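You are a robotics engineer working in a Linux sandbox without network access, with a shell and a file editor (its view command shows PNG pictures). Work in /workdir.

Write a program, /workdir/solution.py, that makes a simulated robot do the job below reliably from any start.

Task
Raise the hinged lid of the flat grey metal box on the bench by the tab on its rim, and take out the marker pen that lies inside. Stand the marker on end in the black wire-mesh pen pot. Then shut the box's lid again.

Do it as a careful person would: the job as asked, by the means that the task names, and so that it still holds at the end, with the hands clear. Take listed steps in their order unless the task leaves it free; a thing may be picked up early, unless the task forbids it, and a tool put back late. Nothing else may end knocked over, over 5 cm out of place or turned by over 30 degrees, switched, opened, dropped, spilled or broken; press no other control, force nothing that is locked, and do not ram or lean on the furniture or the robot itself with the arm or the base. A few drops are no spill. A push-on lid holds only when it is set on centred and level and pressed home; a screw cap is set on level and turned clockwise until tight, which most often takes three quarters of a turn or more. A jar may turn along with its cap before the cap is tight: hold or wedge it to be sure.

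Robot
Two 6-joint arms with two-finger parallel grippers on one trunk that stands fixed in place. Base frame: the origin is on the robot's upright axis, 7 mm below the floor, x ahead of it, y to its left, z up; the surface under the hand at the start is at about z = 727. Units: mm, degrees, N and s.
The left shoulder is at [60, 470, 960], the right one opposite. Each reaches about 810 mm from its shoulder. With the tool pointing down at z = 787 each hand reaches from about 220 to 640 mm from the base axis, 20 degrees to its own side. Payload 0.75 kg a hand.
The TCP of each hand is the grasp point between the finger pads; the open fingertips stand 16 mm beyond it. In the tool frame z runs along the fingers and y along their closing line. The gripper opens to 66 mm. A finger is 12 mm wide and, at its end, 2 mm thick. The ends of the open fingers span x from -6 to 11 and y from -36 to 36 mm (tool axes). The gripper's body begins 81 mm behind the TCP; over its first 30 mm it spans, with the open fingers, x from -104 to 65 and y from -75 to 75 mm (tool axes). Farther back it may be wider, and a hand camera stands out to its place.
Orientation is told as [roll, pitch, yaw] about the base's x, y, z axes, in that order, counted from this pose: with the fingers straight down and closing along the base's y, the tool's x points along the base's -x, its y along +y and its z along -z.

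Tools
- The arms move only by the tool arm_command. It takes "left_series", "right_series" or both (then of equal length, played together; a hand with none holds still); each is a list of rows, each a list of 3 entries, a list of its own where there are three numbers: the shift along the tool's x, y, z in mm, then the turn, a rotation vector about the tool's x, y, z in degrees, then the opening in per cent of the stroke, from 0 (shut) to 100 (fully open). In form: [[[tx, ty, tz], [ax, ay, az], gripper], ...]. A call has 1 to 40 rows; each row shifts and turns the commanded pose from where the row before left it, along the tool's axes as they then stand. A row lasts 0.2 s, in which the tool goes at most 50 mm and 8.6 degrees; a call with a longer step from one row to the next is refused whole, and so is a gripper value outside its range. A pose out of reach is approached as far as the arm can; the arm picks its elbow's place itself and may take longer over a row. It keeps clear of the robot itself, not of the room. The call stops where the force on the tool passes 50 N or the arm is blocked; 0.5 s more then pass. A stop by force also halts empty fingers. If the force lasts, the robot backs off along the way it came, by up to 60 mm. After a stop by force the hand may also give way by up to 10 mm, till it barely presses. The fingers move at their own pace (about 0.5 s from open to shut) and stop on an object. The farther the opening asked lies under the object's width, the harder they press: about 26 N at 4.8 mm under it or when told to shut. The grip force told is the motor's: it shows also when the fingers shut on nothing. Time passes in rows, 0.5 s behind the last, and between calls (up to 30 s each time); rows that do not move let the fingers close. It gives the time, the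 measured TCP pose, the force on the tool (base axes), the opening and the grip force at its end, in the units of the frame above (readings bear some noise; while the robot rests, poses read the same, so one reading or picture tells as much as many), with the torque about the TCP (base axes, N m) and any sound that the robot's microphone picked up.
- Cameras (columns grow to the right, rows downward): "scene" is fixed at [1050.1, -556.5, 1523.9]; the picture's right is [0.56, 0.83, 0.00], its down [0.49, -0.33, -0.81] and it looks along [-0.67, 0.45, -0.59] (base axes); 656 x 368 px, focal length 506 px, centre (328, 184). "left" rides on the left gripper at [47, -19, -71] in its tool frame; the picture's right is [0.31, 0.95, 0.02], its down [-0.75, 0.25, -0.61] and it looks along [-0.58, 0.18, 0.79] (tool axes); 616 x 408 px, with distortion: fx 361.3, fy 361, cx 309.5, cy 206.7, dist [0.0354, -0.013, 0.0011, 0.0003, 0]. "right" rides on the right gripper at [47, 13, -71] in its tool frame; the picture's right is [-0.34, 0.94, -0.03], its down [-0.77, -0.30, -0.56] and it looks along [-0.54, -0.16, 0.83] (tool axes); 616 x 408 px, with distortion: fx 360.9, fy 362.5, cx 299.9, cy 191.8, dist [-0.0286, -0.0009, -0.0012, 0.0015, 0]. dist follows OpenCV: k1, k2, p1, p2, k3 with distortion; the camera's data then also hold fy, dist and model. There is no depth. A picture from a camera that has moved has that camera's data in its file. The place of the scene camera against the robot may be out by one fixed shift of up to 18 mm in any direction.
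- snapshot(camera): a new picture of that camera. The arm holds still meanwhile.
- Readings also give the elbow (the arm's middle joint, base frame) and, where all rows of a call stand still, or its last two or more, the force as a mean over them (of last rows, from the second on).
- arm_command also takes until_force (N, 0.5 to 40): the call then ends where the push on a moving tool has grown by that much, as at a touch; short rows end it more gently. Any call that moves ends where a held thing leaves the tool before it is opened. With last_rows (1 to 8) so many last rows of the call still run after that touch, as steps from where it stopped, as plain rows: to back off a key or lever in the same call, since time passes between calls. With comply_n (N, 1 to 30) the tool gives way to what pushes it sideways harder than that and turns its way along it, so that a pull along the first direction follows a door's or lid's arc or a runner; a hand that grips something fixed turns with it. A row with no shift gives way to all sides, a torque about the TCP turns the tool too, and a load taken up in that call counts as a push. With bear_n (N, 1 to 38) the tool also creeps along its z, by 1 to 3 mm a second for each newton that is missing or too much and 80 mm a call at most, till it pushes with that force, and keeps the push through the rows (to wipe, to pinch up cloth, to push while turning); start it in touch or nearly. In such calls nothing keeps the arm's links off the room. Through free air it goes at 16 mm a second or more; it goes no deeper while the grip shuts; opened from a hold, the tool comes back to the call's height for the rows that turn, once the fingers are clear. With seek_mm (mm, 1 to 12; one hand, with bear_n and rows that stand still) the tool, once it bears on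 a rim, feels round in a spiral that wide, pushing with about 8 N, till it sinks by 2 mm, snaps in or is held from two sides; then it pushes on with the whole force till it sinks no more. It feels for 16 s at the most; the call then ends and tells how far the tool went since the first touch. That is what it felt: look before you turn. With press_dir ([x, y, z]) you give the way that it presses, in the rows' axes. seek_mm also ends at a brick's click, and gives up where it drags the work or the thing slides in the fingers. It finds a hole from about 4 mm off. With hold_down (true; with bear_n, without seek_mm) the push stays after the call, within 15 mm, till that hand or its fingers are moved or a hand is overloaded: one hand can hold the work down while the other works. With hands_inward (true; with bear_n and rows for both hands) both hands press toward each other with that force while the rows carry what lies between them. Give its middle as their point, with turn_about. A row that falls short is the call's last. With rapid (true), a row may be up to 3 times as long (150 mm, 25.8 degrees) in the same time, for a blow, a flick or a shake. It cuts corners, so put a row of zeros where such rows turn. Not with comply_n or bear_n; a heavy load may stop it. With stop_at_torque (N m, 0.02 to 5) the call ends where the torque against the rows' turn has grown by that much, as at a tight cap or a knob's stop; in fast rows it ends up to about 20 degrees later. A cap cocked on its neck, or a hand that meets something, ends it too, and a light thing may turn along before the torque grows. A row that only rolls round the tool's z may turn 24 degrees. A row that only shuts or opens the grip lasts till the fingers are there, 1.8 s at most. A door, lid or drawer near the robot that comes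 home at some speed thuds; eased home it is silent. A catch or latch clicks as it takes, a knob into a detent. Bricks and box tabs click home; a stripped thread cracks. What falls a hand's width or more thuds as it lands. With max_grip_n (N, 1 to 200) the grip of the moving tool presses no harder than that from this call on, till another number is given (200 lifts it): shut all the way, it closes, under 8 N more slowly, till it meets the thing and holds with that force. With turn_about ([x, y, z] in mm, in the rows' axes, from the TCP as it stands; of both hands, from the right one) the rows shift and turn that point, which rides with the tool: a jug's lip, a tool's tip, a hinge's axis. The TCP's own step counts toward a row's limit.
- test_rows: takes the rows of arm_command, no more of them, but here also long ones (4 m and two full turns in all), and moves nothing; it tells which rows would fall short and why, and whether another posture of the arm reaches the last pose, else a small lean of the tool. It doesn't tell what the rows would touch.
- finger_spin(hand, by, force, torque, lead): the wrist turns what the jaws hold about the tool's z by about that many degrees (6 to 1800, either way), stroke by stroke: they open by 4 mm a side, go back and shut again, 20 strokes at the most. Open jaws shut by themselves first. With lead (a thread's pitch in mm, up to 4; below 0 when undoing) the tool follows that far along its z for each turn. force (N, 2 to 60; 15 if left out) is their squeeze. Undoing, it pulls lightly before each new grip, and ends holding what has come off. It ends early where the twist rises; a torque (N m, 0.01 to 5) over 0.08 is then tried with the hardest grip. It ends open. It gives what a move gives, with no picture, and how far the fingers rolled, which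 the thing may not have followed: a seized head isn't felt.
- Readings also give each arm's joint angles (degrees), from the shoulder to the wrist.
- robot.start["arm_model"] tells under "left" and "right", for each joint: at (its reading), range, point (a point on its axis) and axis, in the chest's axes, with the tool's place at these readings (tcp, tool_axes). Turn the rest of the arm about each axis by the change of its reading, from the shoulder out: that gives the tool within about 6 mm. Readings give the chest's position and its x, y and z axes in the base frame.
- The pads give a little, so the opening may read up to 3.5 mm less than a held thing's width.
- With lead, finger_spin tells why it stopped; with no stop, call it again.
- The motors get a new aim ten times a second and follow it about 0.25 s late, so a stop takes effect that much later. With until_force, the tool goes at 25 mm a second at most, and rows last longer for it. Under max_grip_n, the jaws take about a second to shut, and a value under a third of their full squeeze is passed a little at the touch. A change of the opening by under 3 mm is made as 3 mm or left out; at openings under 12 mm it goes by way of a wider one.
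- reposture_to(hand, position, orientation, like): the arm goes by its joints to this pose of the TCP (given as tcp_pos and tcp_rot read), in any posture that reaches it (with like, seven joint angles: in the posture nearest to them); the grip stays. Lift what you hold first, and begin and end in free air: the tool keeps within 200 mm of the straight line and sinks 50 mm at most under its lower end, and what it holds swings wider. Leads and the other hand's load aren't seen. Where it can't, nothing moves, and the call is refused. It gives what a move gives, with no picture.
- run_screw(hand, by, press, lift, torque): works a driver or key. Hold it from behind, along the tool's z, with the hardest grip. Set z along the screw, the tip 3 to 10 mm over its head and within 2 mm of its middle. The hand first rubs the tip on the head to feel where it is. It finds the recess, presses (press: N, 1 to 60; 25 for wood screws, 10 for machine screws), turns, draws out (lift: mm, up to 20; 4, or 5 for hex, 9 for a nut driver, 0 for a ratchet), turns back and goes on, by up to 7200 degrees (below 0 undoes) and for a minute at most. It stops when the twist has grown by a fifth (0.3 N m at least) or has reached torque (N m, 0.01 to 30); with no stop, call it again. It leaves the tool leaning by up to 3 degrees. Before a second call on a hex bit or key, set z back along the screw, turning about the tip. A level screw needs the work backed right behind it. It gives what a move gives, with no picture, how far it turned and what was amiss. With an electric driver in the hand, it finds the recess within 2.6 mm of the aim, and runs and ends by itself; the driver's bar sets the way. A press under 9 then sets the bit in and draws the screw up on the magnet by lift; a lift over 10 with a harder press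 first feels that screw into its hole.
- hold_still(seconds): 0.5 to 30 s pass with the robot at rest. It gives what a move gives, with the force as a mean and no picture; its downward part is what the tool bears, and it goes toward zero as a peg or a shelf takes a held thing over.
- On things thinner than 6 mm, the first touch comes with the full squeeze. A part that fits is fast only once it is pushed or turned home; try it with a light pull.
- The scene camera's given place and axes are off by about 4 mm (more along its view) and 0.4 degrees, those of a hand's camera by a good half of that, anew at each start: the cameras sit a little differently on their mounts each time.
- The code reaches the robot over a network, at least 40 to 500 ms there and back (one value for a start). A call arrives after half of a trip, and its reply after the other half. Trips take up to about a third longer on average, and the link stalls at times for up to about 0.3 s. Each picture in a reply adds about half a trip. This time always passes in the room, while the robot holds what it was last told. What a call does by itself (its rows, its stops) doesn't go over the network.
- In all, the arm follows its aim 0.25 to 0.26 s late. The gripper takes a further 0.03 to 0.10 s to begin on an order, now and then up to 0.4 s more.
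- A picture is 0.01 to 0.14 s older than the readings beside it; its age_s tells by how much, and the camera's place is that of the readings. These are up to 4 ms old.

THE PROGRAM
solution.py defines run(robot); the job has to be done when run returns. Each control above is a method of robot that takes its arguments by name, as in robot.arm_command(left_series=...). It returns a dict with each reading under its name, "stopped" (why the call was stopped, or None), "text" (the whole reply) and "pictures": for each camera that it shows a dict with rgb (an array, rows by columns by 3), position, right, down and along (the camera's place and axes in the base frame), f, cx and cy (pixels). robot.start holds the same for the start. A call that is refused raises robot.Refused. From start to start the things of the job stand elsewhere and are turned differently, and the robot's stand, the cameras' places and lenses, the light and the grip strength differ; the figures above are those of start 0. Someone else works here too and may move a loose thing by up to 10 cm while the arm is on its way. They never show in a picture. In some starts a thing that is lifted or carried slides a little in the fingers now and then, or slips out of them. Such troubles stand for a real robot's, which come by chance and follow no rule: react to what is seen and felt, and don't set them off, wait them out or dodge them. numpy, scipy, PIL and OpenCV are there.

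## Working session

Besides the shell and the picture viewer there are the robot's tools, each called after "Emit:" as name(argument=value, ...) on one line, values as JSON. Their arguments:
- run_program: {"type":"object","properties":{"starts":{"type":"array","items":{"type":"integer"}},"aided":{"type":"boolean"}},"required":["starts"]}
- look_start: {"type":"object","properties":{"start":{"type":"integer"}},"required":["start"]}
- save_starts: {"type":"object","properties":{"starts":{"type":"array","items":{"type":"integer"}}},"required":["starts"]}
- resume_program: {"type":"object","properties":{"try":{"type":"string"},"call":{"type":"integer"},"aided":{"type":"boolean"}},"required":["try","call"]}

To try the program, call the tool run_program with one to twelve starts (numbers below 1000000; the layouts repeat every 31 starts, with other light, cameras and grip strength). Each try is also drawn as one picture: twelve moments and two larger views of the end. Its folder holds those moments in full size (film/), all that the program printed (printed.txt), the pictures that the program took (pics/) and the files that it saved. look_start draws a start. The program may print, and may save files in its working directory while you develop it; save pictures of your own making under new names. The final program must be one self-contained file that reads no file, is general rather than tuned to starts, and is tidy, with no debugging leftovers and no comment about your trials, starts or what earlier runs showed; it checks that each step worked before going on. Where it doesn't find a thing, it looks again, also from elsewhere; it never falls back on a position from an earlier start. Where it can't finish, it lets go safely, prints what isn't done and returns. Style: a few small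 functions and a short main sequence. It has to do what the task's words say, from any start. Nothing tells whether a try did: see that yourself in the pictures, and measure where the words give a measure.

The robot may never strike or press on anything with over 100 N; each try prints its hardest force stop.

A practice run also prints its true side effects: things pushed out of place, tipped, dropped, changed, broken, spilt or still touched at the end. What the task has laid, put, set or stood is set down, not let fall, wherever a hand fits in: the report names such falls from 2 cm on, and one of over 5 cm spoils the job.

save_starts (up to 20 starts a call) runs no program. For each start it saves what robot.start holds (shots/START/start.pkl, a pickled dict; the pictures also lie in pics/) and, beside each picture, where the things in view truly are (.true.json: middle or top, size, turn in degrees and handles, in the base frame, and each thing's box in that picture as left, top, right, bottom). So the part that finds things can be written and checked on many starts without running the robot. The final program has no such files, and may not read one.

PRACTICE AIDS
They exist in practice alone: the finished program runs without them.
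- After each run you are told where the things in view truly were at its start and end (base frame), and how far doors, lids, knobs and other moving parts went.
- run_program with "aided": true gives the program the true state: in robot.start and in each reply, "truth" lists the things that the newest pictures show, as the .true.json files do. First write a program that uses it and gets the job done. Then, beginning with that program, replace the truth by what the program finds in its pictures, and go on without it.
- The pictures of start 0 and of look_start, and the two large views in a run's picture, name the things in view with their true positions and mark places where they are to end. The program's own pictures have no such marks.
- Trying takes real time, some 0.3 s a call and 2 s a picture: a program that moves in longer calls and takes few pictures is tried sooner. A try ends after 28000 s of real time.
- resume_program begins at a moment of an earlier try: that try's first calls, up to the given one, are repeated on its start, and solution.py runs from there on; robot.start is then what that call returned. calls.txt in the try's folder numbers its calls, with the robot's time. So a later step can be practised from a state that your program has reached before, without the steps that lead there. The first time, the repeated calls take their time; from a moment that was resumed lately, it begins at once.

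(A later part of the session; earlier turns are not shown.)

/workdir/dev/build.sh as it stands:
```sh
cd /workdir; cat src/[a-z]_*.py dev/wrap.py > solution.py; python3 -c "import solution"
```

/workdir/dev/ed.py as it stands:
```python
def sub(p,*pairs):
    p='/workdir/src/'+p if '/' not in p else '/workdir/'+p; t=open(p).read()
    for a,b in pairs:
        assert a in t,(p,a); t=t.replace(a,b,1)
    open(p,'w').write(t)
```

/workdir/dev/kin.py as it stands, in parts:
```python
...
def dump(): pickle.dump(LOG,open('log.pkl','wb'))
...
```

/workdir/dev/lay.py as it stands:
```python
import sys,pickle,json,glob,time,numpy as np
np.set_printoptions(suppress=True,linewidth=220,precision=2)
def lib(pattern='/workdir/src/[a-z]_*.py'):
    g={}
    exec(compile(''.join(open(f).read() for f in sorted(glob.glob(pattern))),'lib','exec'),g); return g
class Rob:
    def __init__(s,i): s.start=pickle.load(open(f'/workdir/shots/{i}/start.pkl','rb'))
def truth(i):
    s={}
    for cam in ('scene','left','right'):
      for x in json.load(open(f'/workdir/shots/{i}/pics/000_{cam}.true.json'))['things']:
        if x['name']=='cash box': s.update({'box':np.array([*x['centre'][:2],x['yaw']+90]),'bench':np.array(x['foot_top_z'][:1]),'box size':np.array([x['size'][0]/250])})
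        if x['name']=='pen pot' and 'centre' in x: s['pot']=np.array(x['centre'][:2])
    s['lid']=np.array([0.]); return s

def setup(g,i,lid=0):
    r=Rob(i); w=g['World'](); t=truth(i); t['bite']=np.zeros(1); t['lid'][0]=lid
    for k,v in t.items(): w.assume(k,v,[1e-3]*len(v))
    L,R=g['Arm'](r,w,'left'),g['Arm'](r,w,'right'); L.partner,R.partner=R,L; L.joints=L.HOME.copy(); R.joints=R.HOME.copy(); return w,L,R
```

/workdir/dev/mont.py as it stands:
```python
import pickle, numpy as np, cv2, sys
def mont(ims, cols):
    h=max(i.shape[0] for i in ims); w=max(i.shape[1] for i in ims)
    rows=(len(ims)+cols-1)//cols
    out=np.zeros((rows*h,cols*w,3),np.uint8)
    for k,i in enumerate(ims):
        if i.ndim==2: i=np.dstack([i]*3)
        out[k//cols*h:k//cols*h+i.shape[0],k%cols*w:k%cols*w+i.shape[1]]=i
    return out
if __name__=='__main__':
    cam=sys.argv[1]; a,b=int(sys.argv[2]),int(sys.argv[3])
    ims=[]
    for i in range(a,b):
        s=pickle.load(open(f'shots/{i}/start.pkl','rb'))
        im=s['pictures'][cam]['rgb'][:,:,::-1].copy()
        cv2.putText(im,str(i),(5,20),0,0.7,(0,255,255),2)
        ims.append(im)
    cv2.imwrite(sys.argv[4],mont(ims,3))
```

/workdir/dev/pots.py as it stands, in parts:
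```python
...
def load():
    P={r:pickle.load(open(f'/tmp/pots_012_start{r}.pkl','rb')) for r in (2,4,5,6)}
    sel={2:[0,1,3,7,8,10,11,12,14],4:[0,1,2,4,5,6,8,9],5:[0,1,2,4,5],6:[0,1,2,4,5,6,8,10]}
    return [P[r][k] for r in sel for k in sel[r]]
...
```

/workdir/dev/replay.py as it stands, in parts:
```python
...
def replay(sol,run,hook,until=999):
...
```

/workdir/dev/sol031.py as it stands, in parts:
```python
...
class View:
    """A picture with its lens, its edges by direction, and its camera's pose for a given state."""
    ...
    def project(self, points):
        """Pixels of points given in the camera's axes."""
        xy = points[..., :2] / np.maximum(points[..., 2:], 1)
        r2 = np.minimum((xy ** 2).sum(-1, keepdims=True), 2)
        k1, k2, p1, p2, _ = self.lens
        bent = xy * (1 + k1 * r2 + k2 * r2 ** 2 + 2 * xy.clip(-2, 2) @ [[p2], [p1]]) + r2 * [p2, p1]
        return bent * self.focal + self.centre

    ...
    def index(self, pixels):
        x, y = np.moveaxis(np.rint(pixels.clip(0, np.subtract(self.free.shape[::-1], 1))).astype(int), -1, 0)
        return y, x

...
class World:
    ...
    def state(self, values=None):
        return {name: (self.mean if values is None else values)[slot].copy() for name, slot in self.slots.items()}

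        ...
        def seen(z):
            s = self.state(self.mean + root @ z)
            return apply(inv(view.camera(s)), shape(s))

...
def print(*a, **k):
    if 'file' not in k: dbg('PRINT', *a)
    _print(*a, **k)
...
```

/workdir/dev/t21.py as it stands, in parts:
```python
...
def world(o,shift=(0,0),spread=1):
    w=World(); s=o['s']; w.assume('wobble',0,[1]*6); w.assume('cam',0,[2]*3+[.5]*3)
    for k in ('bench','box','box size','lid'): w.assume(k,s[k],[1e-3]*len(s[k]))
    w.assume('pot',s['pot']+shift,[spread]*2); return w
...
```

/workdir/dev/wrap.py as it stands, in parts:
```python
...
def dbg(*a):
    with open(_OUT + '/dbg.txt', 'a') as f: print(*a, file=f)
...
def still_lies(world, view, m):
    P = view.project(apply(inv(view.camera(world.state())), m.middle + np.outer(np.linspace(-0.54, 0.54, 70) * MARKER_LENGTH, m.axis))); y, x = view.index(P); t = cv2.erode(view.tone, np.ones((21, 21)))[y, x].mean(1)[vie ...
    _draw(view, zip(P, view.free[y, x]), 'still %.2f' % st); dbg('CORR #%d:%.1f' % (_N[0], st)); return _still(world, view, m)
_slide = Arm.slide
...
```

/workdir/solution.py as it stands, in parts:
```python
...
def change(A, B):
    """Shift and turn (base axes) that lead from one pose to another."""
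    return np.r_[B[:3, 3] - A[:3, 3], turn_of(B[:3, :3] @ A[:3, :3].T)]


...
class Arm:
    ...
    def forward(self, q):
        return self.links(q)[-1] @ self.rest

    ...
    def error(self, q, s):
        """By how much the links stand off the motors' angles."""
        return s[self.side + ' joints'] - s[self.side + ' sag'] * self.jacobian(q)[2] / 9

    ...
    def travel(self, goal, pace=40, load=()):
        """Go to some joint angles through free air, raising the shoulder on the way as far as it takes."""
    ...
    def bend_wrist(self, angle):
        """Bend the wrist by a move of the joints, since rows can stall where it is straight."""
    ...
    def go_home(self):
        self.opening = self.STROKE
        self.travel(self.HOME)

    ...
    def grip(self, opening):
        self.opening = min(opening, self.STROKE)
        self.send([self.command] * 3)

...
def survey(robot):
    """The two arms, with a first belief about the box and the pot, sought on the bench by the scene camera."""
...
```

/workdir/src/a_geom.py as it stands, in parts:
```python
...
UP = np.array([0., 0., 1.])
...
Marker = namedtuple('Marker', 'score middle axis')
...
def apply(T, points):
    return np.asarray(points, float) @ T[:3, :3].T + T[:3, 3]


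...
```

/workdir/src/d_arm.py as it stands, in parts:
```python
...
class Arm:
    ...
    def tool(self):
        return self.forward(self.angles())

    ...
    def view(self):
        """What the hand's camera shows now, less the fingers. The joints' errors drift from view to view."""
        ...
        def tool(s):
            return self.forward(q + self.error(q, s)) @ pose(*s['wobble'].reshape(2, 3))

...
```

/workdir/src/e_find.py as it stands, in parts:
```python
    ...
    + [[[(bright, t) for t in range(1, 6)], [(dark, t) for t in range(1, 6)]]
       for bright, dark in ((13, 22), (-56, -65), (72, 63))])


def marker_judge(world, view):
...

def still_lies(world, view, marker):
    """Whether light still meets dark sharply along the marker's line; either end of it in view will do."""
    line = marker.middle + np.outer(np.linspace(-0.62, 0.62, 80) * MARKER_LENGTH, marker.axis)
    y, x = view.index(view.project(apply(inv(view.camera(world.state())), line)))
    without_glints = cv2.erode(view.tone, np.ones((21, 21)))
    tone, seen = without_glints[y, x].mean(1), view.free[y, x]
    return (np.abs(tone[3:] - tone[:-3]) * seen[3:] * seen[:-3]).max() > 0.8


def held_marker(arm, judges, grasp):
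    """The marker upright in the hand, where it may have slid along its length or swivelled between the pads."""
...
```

```bash
cd /workdir && cat dev/replay.py dev/sel.py; python3 dev/sel.py 032 142:15 142:16 142:19 142:20 141:16 143:16; ls runs | wc -l; du -sh runs; df -h . | tail -1
```

```text
from lay import *
import os
os.makedirs('/tmp/rp',exist_ok=True); os.environ['DEVOUT']='/tmp/rp'
class Stop(BaseException): pass
def replay(sol,run,hook,until=999):
    g={}; exec(open(sol).read(),g); ARMS={}; oi=g['Arm'].__init__
    def ni(s,r,w,side): oi(s,r,w,side); ARMS[side]=s
    g['Arm'].__init__=ni
    class Replay:
        Refused=KeyError
        def __init__(s): s.log=pickle.load(open(f'/workdir/runs/{run}/log.pkl','rb')); s.start=s.log[0][2]; s.n=0
        def __getattr__(s,name):
            def call(**kw):
                if s.n: hook(g,ARMS,s.n,*s.log[s.n])
                s.n+=1
                if s.n>until: raise Stop
                return s.log[s.n][2]
            return call
    try: g['run'](Replay())
    except Stop: pass
    return g,ARMS
import sys,cv2
sys.path.insert(0,'/workdir/dev')
from mont import mont
L=[x.split(':') for x in sys.argv[2:]]
cv2.imwrite('/workdir/view/a.png',mont([cv2.imread(f'/workdir/runs/{sys.argv[1]}_start{s}/fit{int(n):03d}.jpg') for s,n in L],min(3,len(L))))
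107
3.8G	runs
/dev/vda        252G  5.7G   76G   8% /
```

View /workdir/view/a.png

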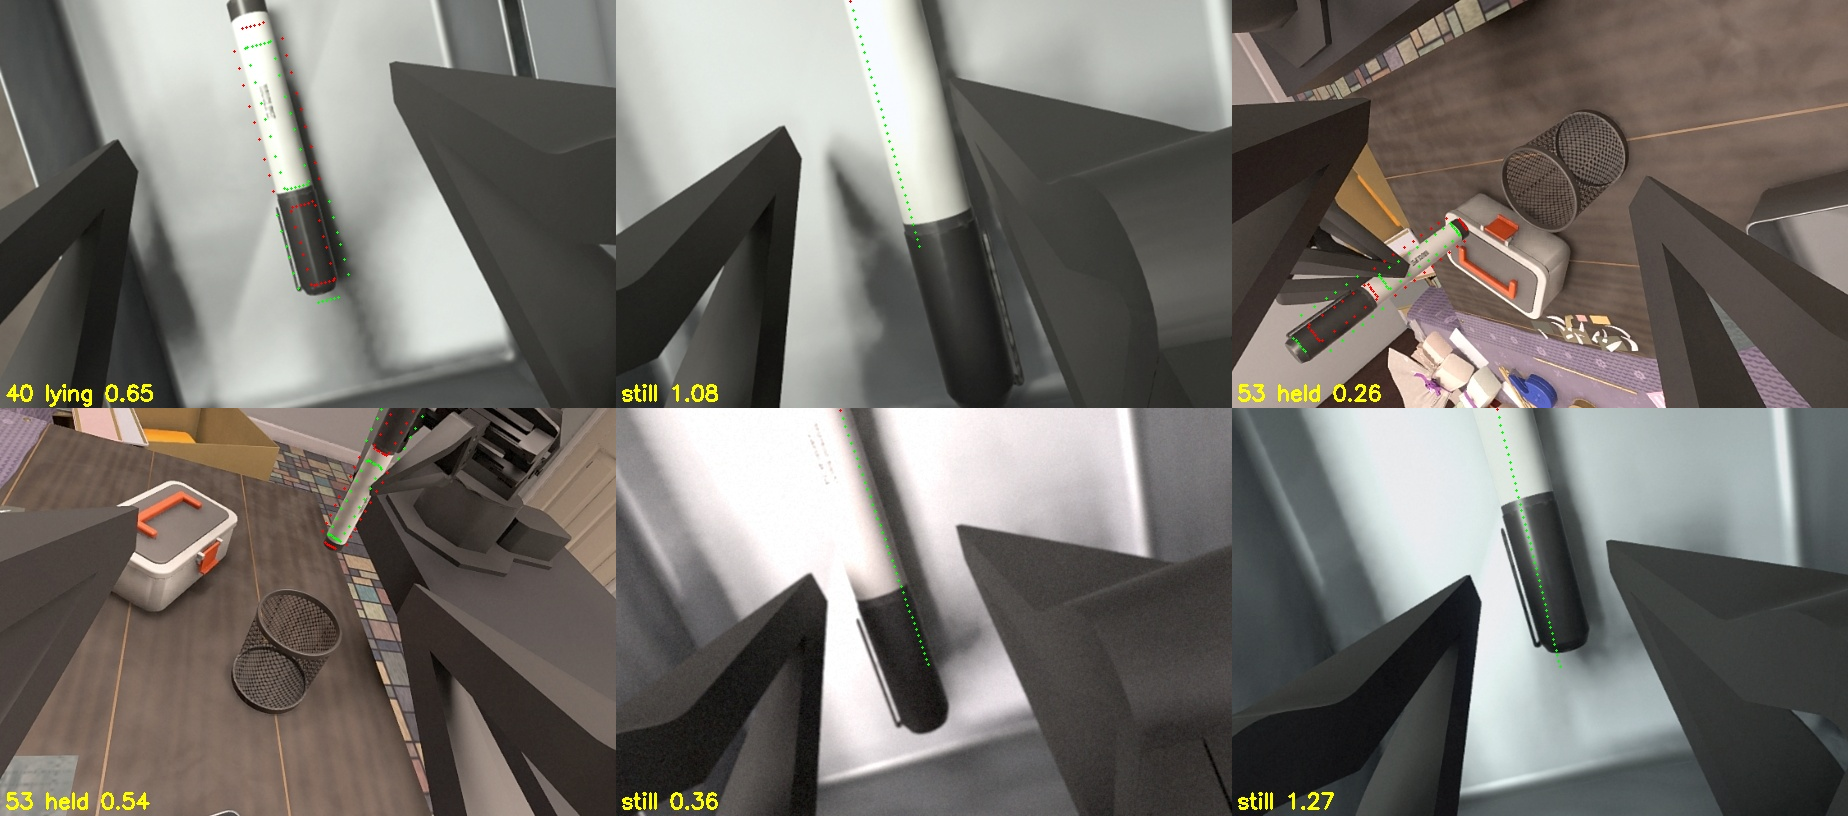

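```bash
cd /workdir/dev && cat ../src/[a-z]_*.py > /tmp/plain.py && cp /tmp/plain.py sol032plain.py && cat > t48.py <<'E'
import sys,glob,os,pickle
from replay import *
src=open('/workdir/dev/sol032plain.py').read()+'''
_still=still_lies; OUT=[]; HELD=[]
def still_lies(world,view,marker):
    OUT.append((dict(rgb=view.rgb,f=view.focal[0],fy=view.focal[1],cx=view.centre[0],cy=view.centre[1],dist=view.lens),view.free,view.camera(world.state()),tuple(marker)))
    return _still(world,view,marker)
_mj=marker_judge
def marker_judge(world,view):
    j=_mj(world,view); j.d=(dict(rgb=view.rgb,f=view.focal[0],fy=view.focal[1],cx=view.centre[0],cy=view.centre[1],dist=view.lens),view.free,view.camera(world.state())); return j
_hm=held_marker
def held_marker(arm,judges,grasp):
    m=_hm(arm,judges,grasp); tr=[t for t in arm.robot.log[arm.robot.n][2].get('truth',[]) if t['name']=='marker pen']
    HELD.append(([j.d for j in judges],arm.tool(),tuple(grasp),tuple(m),tr)); return m
def let_go2(arm):
    raise STOP
_mip=marker_in_pot
def marker_in_pot(arm): raise STOP
from replay import Stop as STOP
'''
k=int(sys.argv[1]); open(f'/tmp/p{k}.py','w').write(src)
os.makedirs('/tmp/st',exist_ok=True)
for d in sorted(glob.glob('/workdir/runs/03[012]*'))[k::2]:
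    r=os.path.basename(d)
    try: g,_=replay(f'/tmp/p{k}.py',r,lambda *a:None)
    except Exception as e: print(r,'ERR',repr(e)[:80]); continue
    pickle.dump((g['OUT'],g['HELD']),open(f'/tmp/st/{r}.pkl','wb')); print(r,len(g['OUT']),len(g['HELD']),flush=True)
E
export OMP_NUM_THREADS=1 OPENBLAS_NUM_THREADS=1; (python3 t48.py 0 > /tmp/o0 2>&1 & python3 t48.py 1 > /tmp/o1 2>&1; wait); grep -hv trying /tmp/o0 /tmp/o1
```

```text
030_start28 ERR KeyError('right_joint angles')
030_start50 1 1
030_start76 1 1
031_start124 1 1
031_start126 2 1
031_start131 1 1
031_start133 1 1
031_start136 1 1
032_start131 2 1
032_start136 2 1
032_start140 2 1
032_start142 1 1
030_start42 ERR KeyError('right_joint angles')
030_start53 2 1
030_start79 1 1
031_start125 1 1
031_start129 2 1
031_start132 1 1
031_start134 1 1
031_start137 1 2
032_start134 1 1
032_start139 1 1
032_start141 3 1
032_start143 1 1
```

```bash
cd /workdir/dev && cat > t49.py <<'E'
import glob,pickle,os
exec(open('/workdir/dev/sol032plain.py').read())
from mont import mont
ims=[]
for f in sorted(glob.glob('/tmp/st/*.pkl')):
    for pic,free,C,m in pickle.load(open(f,'rb'))[0]:
        m=Marker(*m); v=View(pic,lambda s:C); v.free=free
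        a=np.linspace(-0.62,0.62,80)*135; P=v.project(apply(inv(C),m.middle+np.outer(a,m.axis)))
        y,x=v.index(P); t=cv2.erode(v.tone,np.ones((21,21)))[y,x].mean(1); seen=free[y,x]
        st=(t[3:]-t[:-3])*seen[3:]*seen[:-3]; c=(a[3:]+a[:-3])/2
        print(os.path.basename(f)[:-4],'seen %.0f..%.0f'%(a[seen>0].min(),a[seen>0].max()),'up %.1f@%.0f'%(st.max(),c[st.argmax()]),'down %.1f@%.0f'%(st.min(),c[st.argmin()]))
        im=np.ascontiguousarray(v.rgb[:,:,::-1])
        for p,s in zip(P,a): cv2.circle(im,tuple(int(k) for k in p.clip(-999,999)),2,(0,0,255) if abs(s)>67.5 else (0,255,0) if -60<s<17 else (255,255,0),-1)
        cv2.putText(im,os.path.basename(f)[:-4],(5,395),0,1.2,(0,255,255),3); ims.append(cv2.resize(im,None,fx=.5,fy=.5,interpolation=cv2.INTER_AREA))
cv2.imwrite('/workdir/view/a.png',mont(ims,6))
E
python3 t49.py
```

```text
030_start50 seen -5..84 up 1.0@72 down -1.1@13
030_start53 seen -18..84 up 0.1@81 down -0.5@57
030_start53 seen 1..84 up 0.6@70 down -1.2@13
030_start76 seen 5..84 up 1.6@72 down -1.1@15
030_start79 seen 1..84 up 0.8@72 down -1.1@11
031_start124 seen 5..84 up 0.8@74 down -1.2@13
031_start125 seen 7..84 up 0.8@74 down -1.3@13
031_start126 seen 14..84 up 0.8@72 down -0.2@17
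031_start126 seen 14..84 up 0.8@72 down -0.2@17
031_start129 seen -16..84 up 0.0@8 down -0.2@38
031_start129 seen -10..84 up 0.2@74 down -1.2@15
031_start131 seen -10..84 up 0.9@70 down -1.1@13
031_start132 seen 1..84 up 1.4@74 down -1.0@13
031_start133 seen -29..84 up 0.7@-19 down -1.3@11
031_start134 seen 5..84 up 0.6@72 down -1.1@13
031_start136 seen -1..84 up 0.7@72 down -1.2@15
031_start137 seen 14..84 up 1.0@68 down -0.1@38
032_start131 seen -10..84 up 0.1@6 down -0.3@36
032_start131 seen -12..84 up 1.3@74 down -1.3@15
032_start134 seen 7..84 up 0.6@70 down -1.2@13
032_start136 seen 1..84 up 0.7@72 down -1.3@13
032_start136 seen -5..84 up 0.6@72 down -1.2@13
032_start139 seen -5..84 up 0.9@74 down -0.9@15
032_start140 seen -16..84 up 0.1@81 down -0.4@51
032_start140 seen -3..84 up 0.6@70 down -1.2@13
032_start141 seen -3..84 up 0.1@25 down -0.4@42
032_start141 seen -3..84 up 1.5@70 down -1.2@13
032_start141 seen -3..84 up 0.7@70 down -1.3@15
032_start142 seen 10..84 up 0.0@17 down -1.1@66
032_start143 seen -10..84 up 1.3@72 down -1.1@13
```

View /workdir/view/a.png

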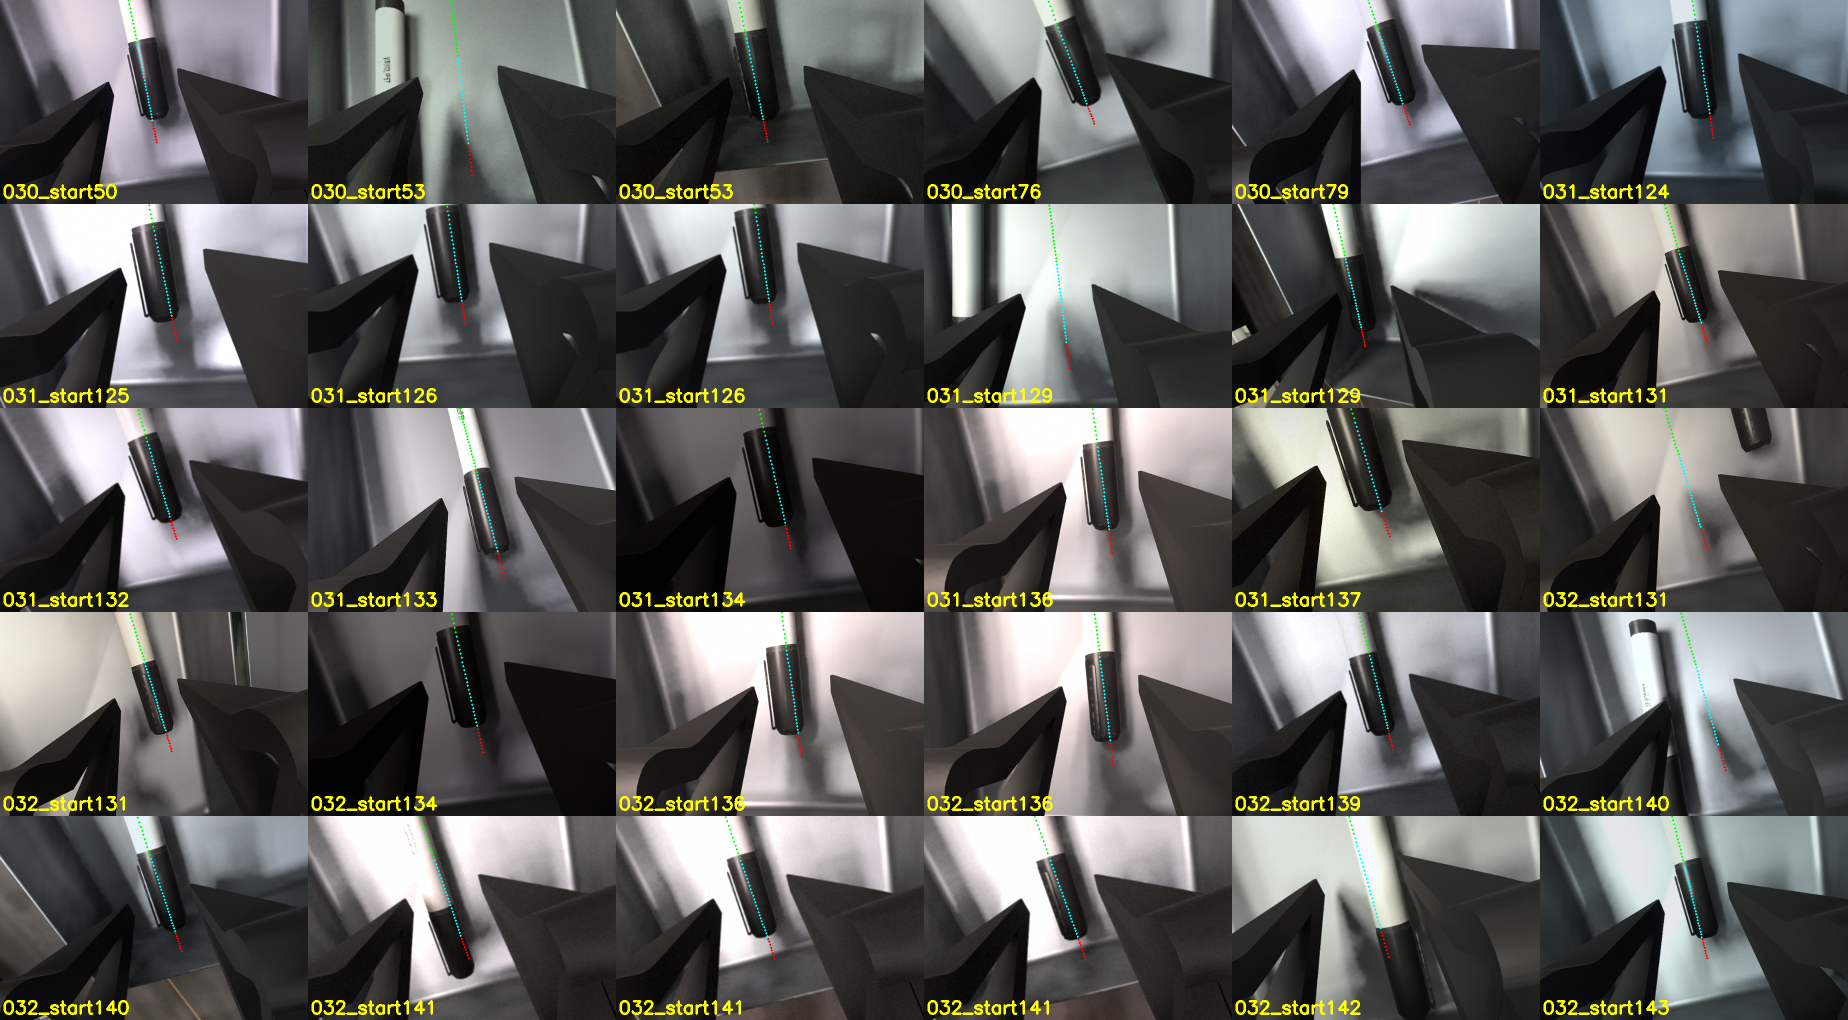

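```bash
cd /workdir/dev && python3 - <<'E'
from ed import sub
t=open('/workdir/src/e_find.py').read()
a=t.index('def still_lies'); b=t.index('def held_marker')
sub('e_find.py',(t[a:b],'''def still_lies(world, view, marker):
    """Whether light still meets dark sharply at an end of the marker's tail or cap; one in view will do."""
    lines = marker.middle + np.add.outer(DARK_PARTS_ENDS, range(-9, 10, 2))[..., None] * marker.axis
    y, x = view.index(view.project(apply(inv(view.camera(world.state())), lines)))
    without_glints = cv2.erode(view.tone, np.ones((21, 21)))
    tone, seen = without_glints[y, x].mean(2).T, view.free[y, x].T
    return ((tone[3:] - tone[:-3]) * seen[3:] * seen[:-3] * (-1, 1, -1, 1)).max() > 0.65


'''),("((13, 22), (-56, -65), (72, 63))])\n","((13, 22), (-56, -65), (72, 63))])\nDARK_PARTS_ENDS = -72, -56, 13, 72\n"))
E
cat ../src/[a-z]_*.py > /tmp/plain.py; cat > t50.py <<'E'
import glob,pickle,os
exec(open('/tmp/plain.py').read().replace('.max() > 0.65','.max()'))
class W:
    def state(s): return None
for f in sorted(glob.glob('/tmp/st/*.pkl')):
    for pic,free,C,m in pickle.load(open(f,'rb'))[0]:
        m=Marker(*m); v=View(pic,lambda s:C); v.free=free; t=np.cross(m.axis,UP)
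        print(os.path.basename(f)[:-4],'%.2f'%still_lies(W(),v,m),'| along',*['%.1f'%still_lies(W(),v,m._replace(middle=m.middle+k*m.axis)) for k in (-50,-30,-15,-5,5,15,30,50)],'| side',*['%.1f'%still_lies(W(),v,m._replace(middle=m.middle+k*t)) for k in (-25,-5,5,25)])
E
python3 t50.py
```

```text
030_start50 1.19 | along -0.0 -0.0 0.0 1.1 1.1 0.1 0.2 0.1 | side 0.1 1.2 1.1 0.2
030_start53 0.06 | along 0.0 -0.0 0.0 0.0 0.1 0.1 0.2 0.4 | side 0.8 0.0 0.1 0.1
030_start53 1.23 | along -0.0 -0.0 0.0 1.2 1.2 0.2 0.3 0.0 | side 0.1 1.1 0.8 0.4
030_start76 1.59 | along 0.1 -0.0 0.0 1.6 1.6 0.1 0.1 0.1 | side 0.1 1.7 1.5 0.0
030_start79 1.10 | along 0.0 -0.0 0.0 1.0 1.0 0.3 0.1 0.1 | side 0.9 1.0 1.3 0.0
031_start124 1.21 | along -0.0 0.0 0.0 1.2 1.2 0.1 0.1 0.1 | side 0.0 0.7 1.1 0.0
031_start125 1.33 | along -0.0 -0.0 0.0 1.3 1.3 0.1 0.1 0.1 | side 0.7 0.8 1.0 0.0
031_start126 0.77 | along -0.0 0.0 0.0 0.8 0.8 0.1 0.1 0.1 | side -0.0 0.8 0.7 0.0
031_start126 0.76 | along 0.0 0.0 0.0 0.8 0.8 0.1 0.1 0.1 | side 0.0 0.8 0.7 0.0
031_start129 -0.00 | along 0.0 -0.0 -0.0 -0.0 0.0 0.1 0.2 0.2 | side 0.0 -0.0 0.1 0.0
031_start129 1.21 | along -0.0 0.0 0.1 1.2 1.2 0.1 0.3 0.0 | side 0.3 0.9 0.3 0.1
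031_start131 1.11 | along -0.0 0.0 0.1 1.1 1.1 0.2 0.1 0.1 | side 0.0 0.8 1.3 0.0
031_start132 1.40 | along -0.0 0.0 0.1 1.4 1.4 0.1 0.1 0.1 | side 0.1 1.3 1.3 0.0
031_start133 1.27 | along 0.0 0.0 0.0 1.2 1.1 0.0 0.7 0.2 | side 0.6 0.6 0.9 -0.0
031_start134 1.09 | along -0.0 0.0 0.0 1.1 1.1 0.1 0.1 0.0 | side 0.7 0.6 1.1 0.0
031_start136 1.15 | along -0.0 0.0 0.0 1.2 1.2 0.1 0.1 0.2 | side 0.0 1.0 1.1 0.0
031_start137 0.97 | along 0.0 0.1 0.0 1.0 0.9 0.3 0.1 0.1 | side -0.0 1.0 1.0 0.0
032_start131 0.04 | along 0.0 0.0 -0.0 0.0 0.1 0.2 0.2 0.2 | side 0.0 0.0 0.0 0.0
032_start131 1.29 | along -0.0 0.0 0.0 1.3 1.3 0.0 0.0 0.1 | side 0.2 1.3 1.2 0.1
032_start134 1.13 | along 0.0 0.0 0.0 1.2 1.2 0.1 0.2 0.1 | side 0.1 0.6 1.1 0.0
032_start136 1.29 | along 0.0 -0.0 0.0 1.3 1.3 0.1 0.1 0.0 | side 0.5 0.7 1.0 1.4
032_start136 1.24 | along -0.0 -0.0 0.0 1.3 1.3 0.1 0.0 0.2 | side 0.0 0.8 1.3 0.0
032_start139 0.89 | along 0.0 0.0 0.1 0.8 0.9 0.1 0.3 0.1 | side 0.0 0.8 1.2 0.0
032_start140 0.02 | along 0.0 0.0 -0.0 0.0 0.1 0.2 0.3 0.2 | side -0.0 0.0 0.2 0.4
032_start140 1.12 | along -0.0 -0.0 0.0 1.2 1.2 0.1 0.2 0.2 | side 0.1 0.9 0.9 0.4
032_start141 0.11 | along 0.1 0.0 0.1 0.1 0.1 0.1 1.0 0.1 | side 0.1 0.1 0.1 0.0
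032_start141 1.53 | along -0.0 -0.0 0.0 1.5 1.4 0.1 0.1 0.3 | side 0.0 1.1 1.7 0.0
032_start141 1.26 | along -0.0 -0.0 0.0 1.3 1.3 0.1 0.1 0.2 | side 0.0 0.8 1.3 0.0
032_start142 -0.00 | along 0.0 0.0 -0.0 -0.0 -0.0 0.0 0.2 1.1 | side -0.0 0.0 -0.0 0.0
032_start143 1.33 | along -0.0 0.0 0.0 1.4 1.4 0.1 0.2 0.1 | side 0.6 1.1 1.4 0.8
```

```bash
cd /workdir && cat src/[a-z]_*.py > solution.py && cat >> solution.py <<'E'


def run(robot):
    left, right = survey(robot)
    np.set_printoptions(suppress=True, precision=1)
    for arm, q, to in ((right, [30., -12, 130, 19, -1, 19], 12), (right, [8., -5, 122, -51, 0, 18], -12), (left, [60., -5, 115, 10, -1, 66], 12)):
        try:
            arm.travel(np.array(q) + arm.error(np.array(q), arm.world.state()))
        except Failed as e:
            print(e)
        print('at', arm.joints, arm.tool()[:3, 3])
        arm.bend_wrist(to)
        print('bent', arm.joints, change(arm.forward(arm.joints), arm.command))
        arm.grip(66)
        print('held', arm.joints)
        arm.go_home()
        print('home', arm.joints, change(arm.forward(arm.joints + arm.lead), arm.command))
E
```

```text
(no output)
```

Emit:
run_program(starts=[139], aided=true)

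```text
start 139: the program ran to its end; ended at 54 s after 15 calls; force stops 0; side effects: none; picture: runs/033_start139/film.png
truly, at the start (base frame, mm): cash box lid middle [418.0, 71.0, 792.0], turned to -0.0 degrees (shut 0.0, open 105.0); pen pot top [305.0, -288.0, 723.0], turned 135.0 degrees; cash box middle [421.0, 71.0, 745.0], turned -94.0 degrees; pen pot middle [305.0, -288.0, 768.0], turned 135.0 degrees; orange clasp middle [390.0, -367.0, 762.0], turned to -0.0 degrees (shut 0.0, open 80.0); orange carrying handle middle [456.0, -370.0, 790.0], turned to -0.0 degrees (shut 0.0, open 95.0); craft case lid middle [445.0, -370.0, 778.0], turned to -0.0 degrees (shut 0.0, open 112.0)
truly, at the end (base frame, mm): cash box lid middle [418.0, 71.0, 792.0], turned to -0.0 degrees (shut 0.0, open 105.0); pen pot top [305.0, -288.0, 723.0], turned 135.0 degrees; orange carrying handle middle [456.0, -370.0, 790.0], turned to -0.0 degrees (shut 0.0, open 95.0); craft case lid middle [445.0, -370.0, 778.0], turned to -0.0 degrees (shut 0.0, open 112.0); orange clasp middle [390.0, -367.0, 762.0], turned to -0.0 degrees (shut 0.0, open 80.0); pen pot middle [305.0, -288.0, 768.0], turned 135.0 degrees; craft case middle [444.0, -370.0, 745.0], turned -93.0 degrees
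truly, parts that move: cash box lid turns from 0 (shut) to 105 (open) degrees: -0 at the start, -0 to -0 on the way, -0 at the end; orange clasp turns from 0 (shut) to 80 (open) degrees: -0 at the start, -0 to -0 on the way, -0 at the end; orange carrying handle turns from 0 (shut) to 95 (open) degrees: -0 at the start, -0 to -0 on the way, -0 at the end; craft case lid turns from 0 (shut) to 112 (open) degrees: -0 at the start, -0 to -0 on the way, -0 at the end
at [ 30.3 -12.1 130.1  26.2  -0.6  13.1] [ 438.4 -250.3 1033.3]
bent [ 30.3 -12.1 130.2  26.3  11.8  12.8] [-0.1  0.2  0.4  0.1  0.2 -0.1]
held [ 30.3 -12.1 130.2  26.9  11.8  12.5]
home [ 15.  -19.4  95.3  -0.5  90.1  15.2] [-1.7  1.   4.7  0.6 -0.8  0.3]
at [  7.9  -4.2 122.4 -52.2   0.2  19.2] [ 533.1 -404.8 1026.9]
bent [  7.8  -4.  122.6 -54.2 -11.4  21.1] [ 1.   1.6  5.1  0.4 -1.   0.2]
held [  7.8  -4.  122.6 -54.3 -11.6  21.2]
home [ 15.3 -19.8  95.6   0.1  90.   14.8] [ 1.  -1.8  4.3  0.1 -0.7 -0.5]
at [ 60.3  -5.  115.3   8.7  -1.3  67.8] [ 309.9   32.9 1094.5]
bent [ 60.3  -4.8 115.3   7.6  11.8  69. ] [-1.2  0.1  1.1 -0.   0.  -0.3]
held [ 60.3  -4.7 115.3   7.4  12.   69.1]
home [ 15.  -19.8  95.4  -0.3  90.   14.6] [-0.3 -0.8  3.3 -0.5 -0.5  0.3]
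```

```bash
cd /workdir && python3 - <<'E'
t=open('dev/wrap.py').read()
t=t.replace("dbg('CORR #%d:%.1f' % (_N[0], st)); return _still(world, view, m)","ok = _still(world, view, m); dbg('CORR #%d:%.1f%s' % (_N[0], st, '' if ok else 'MOVED')); return ok")
open('dev/wrap.py','w').write(t)
E
sh dev/build.sh; cp solution.py dev/sol034.py
```

```text
(no output)
```

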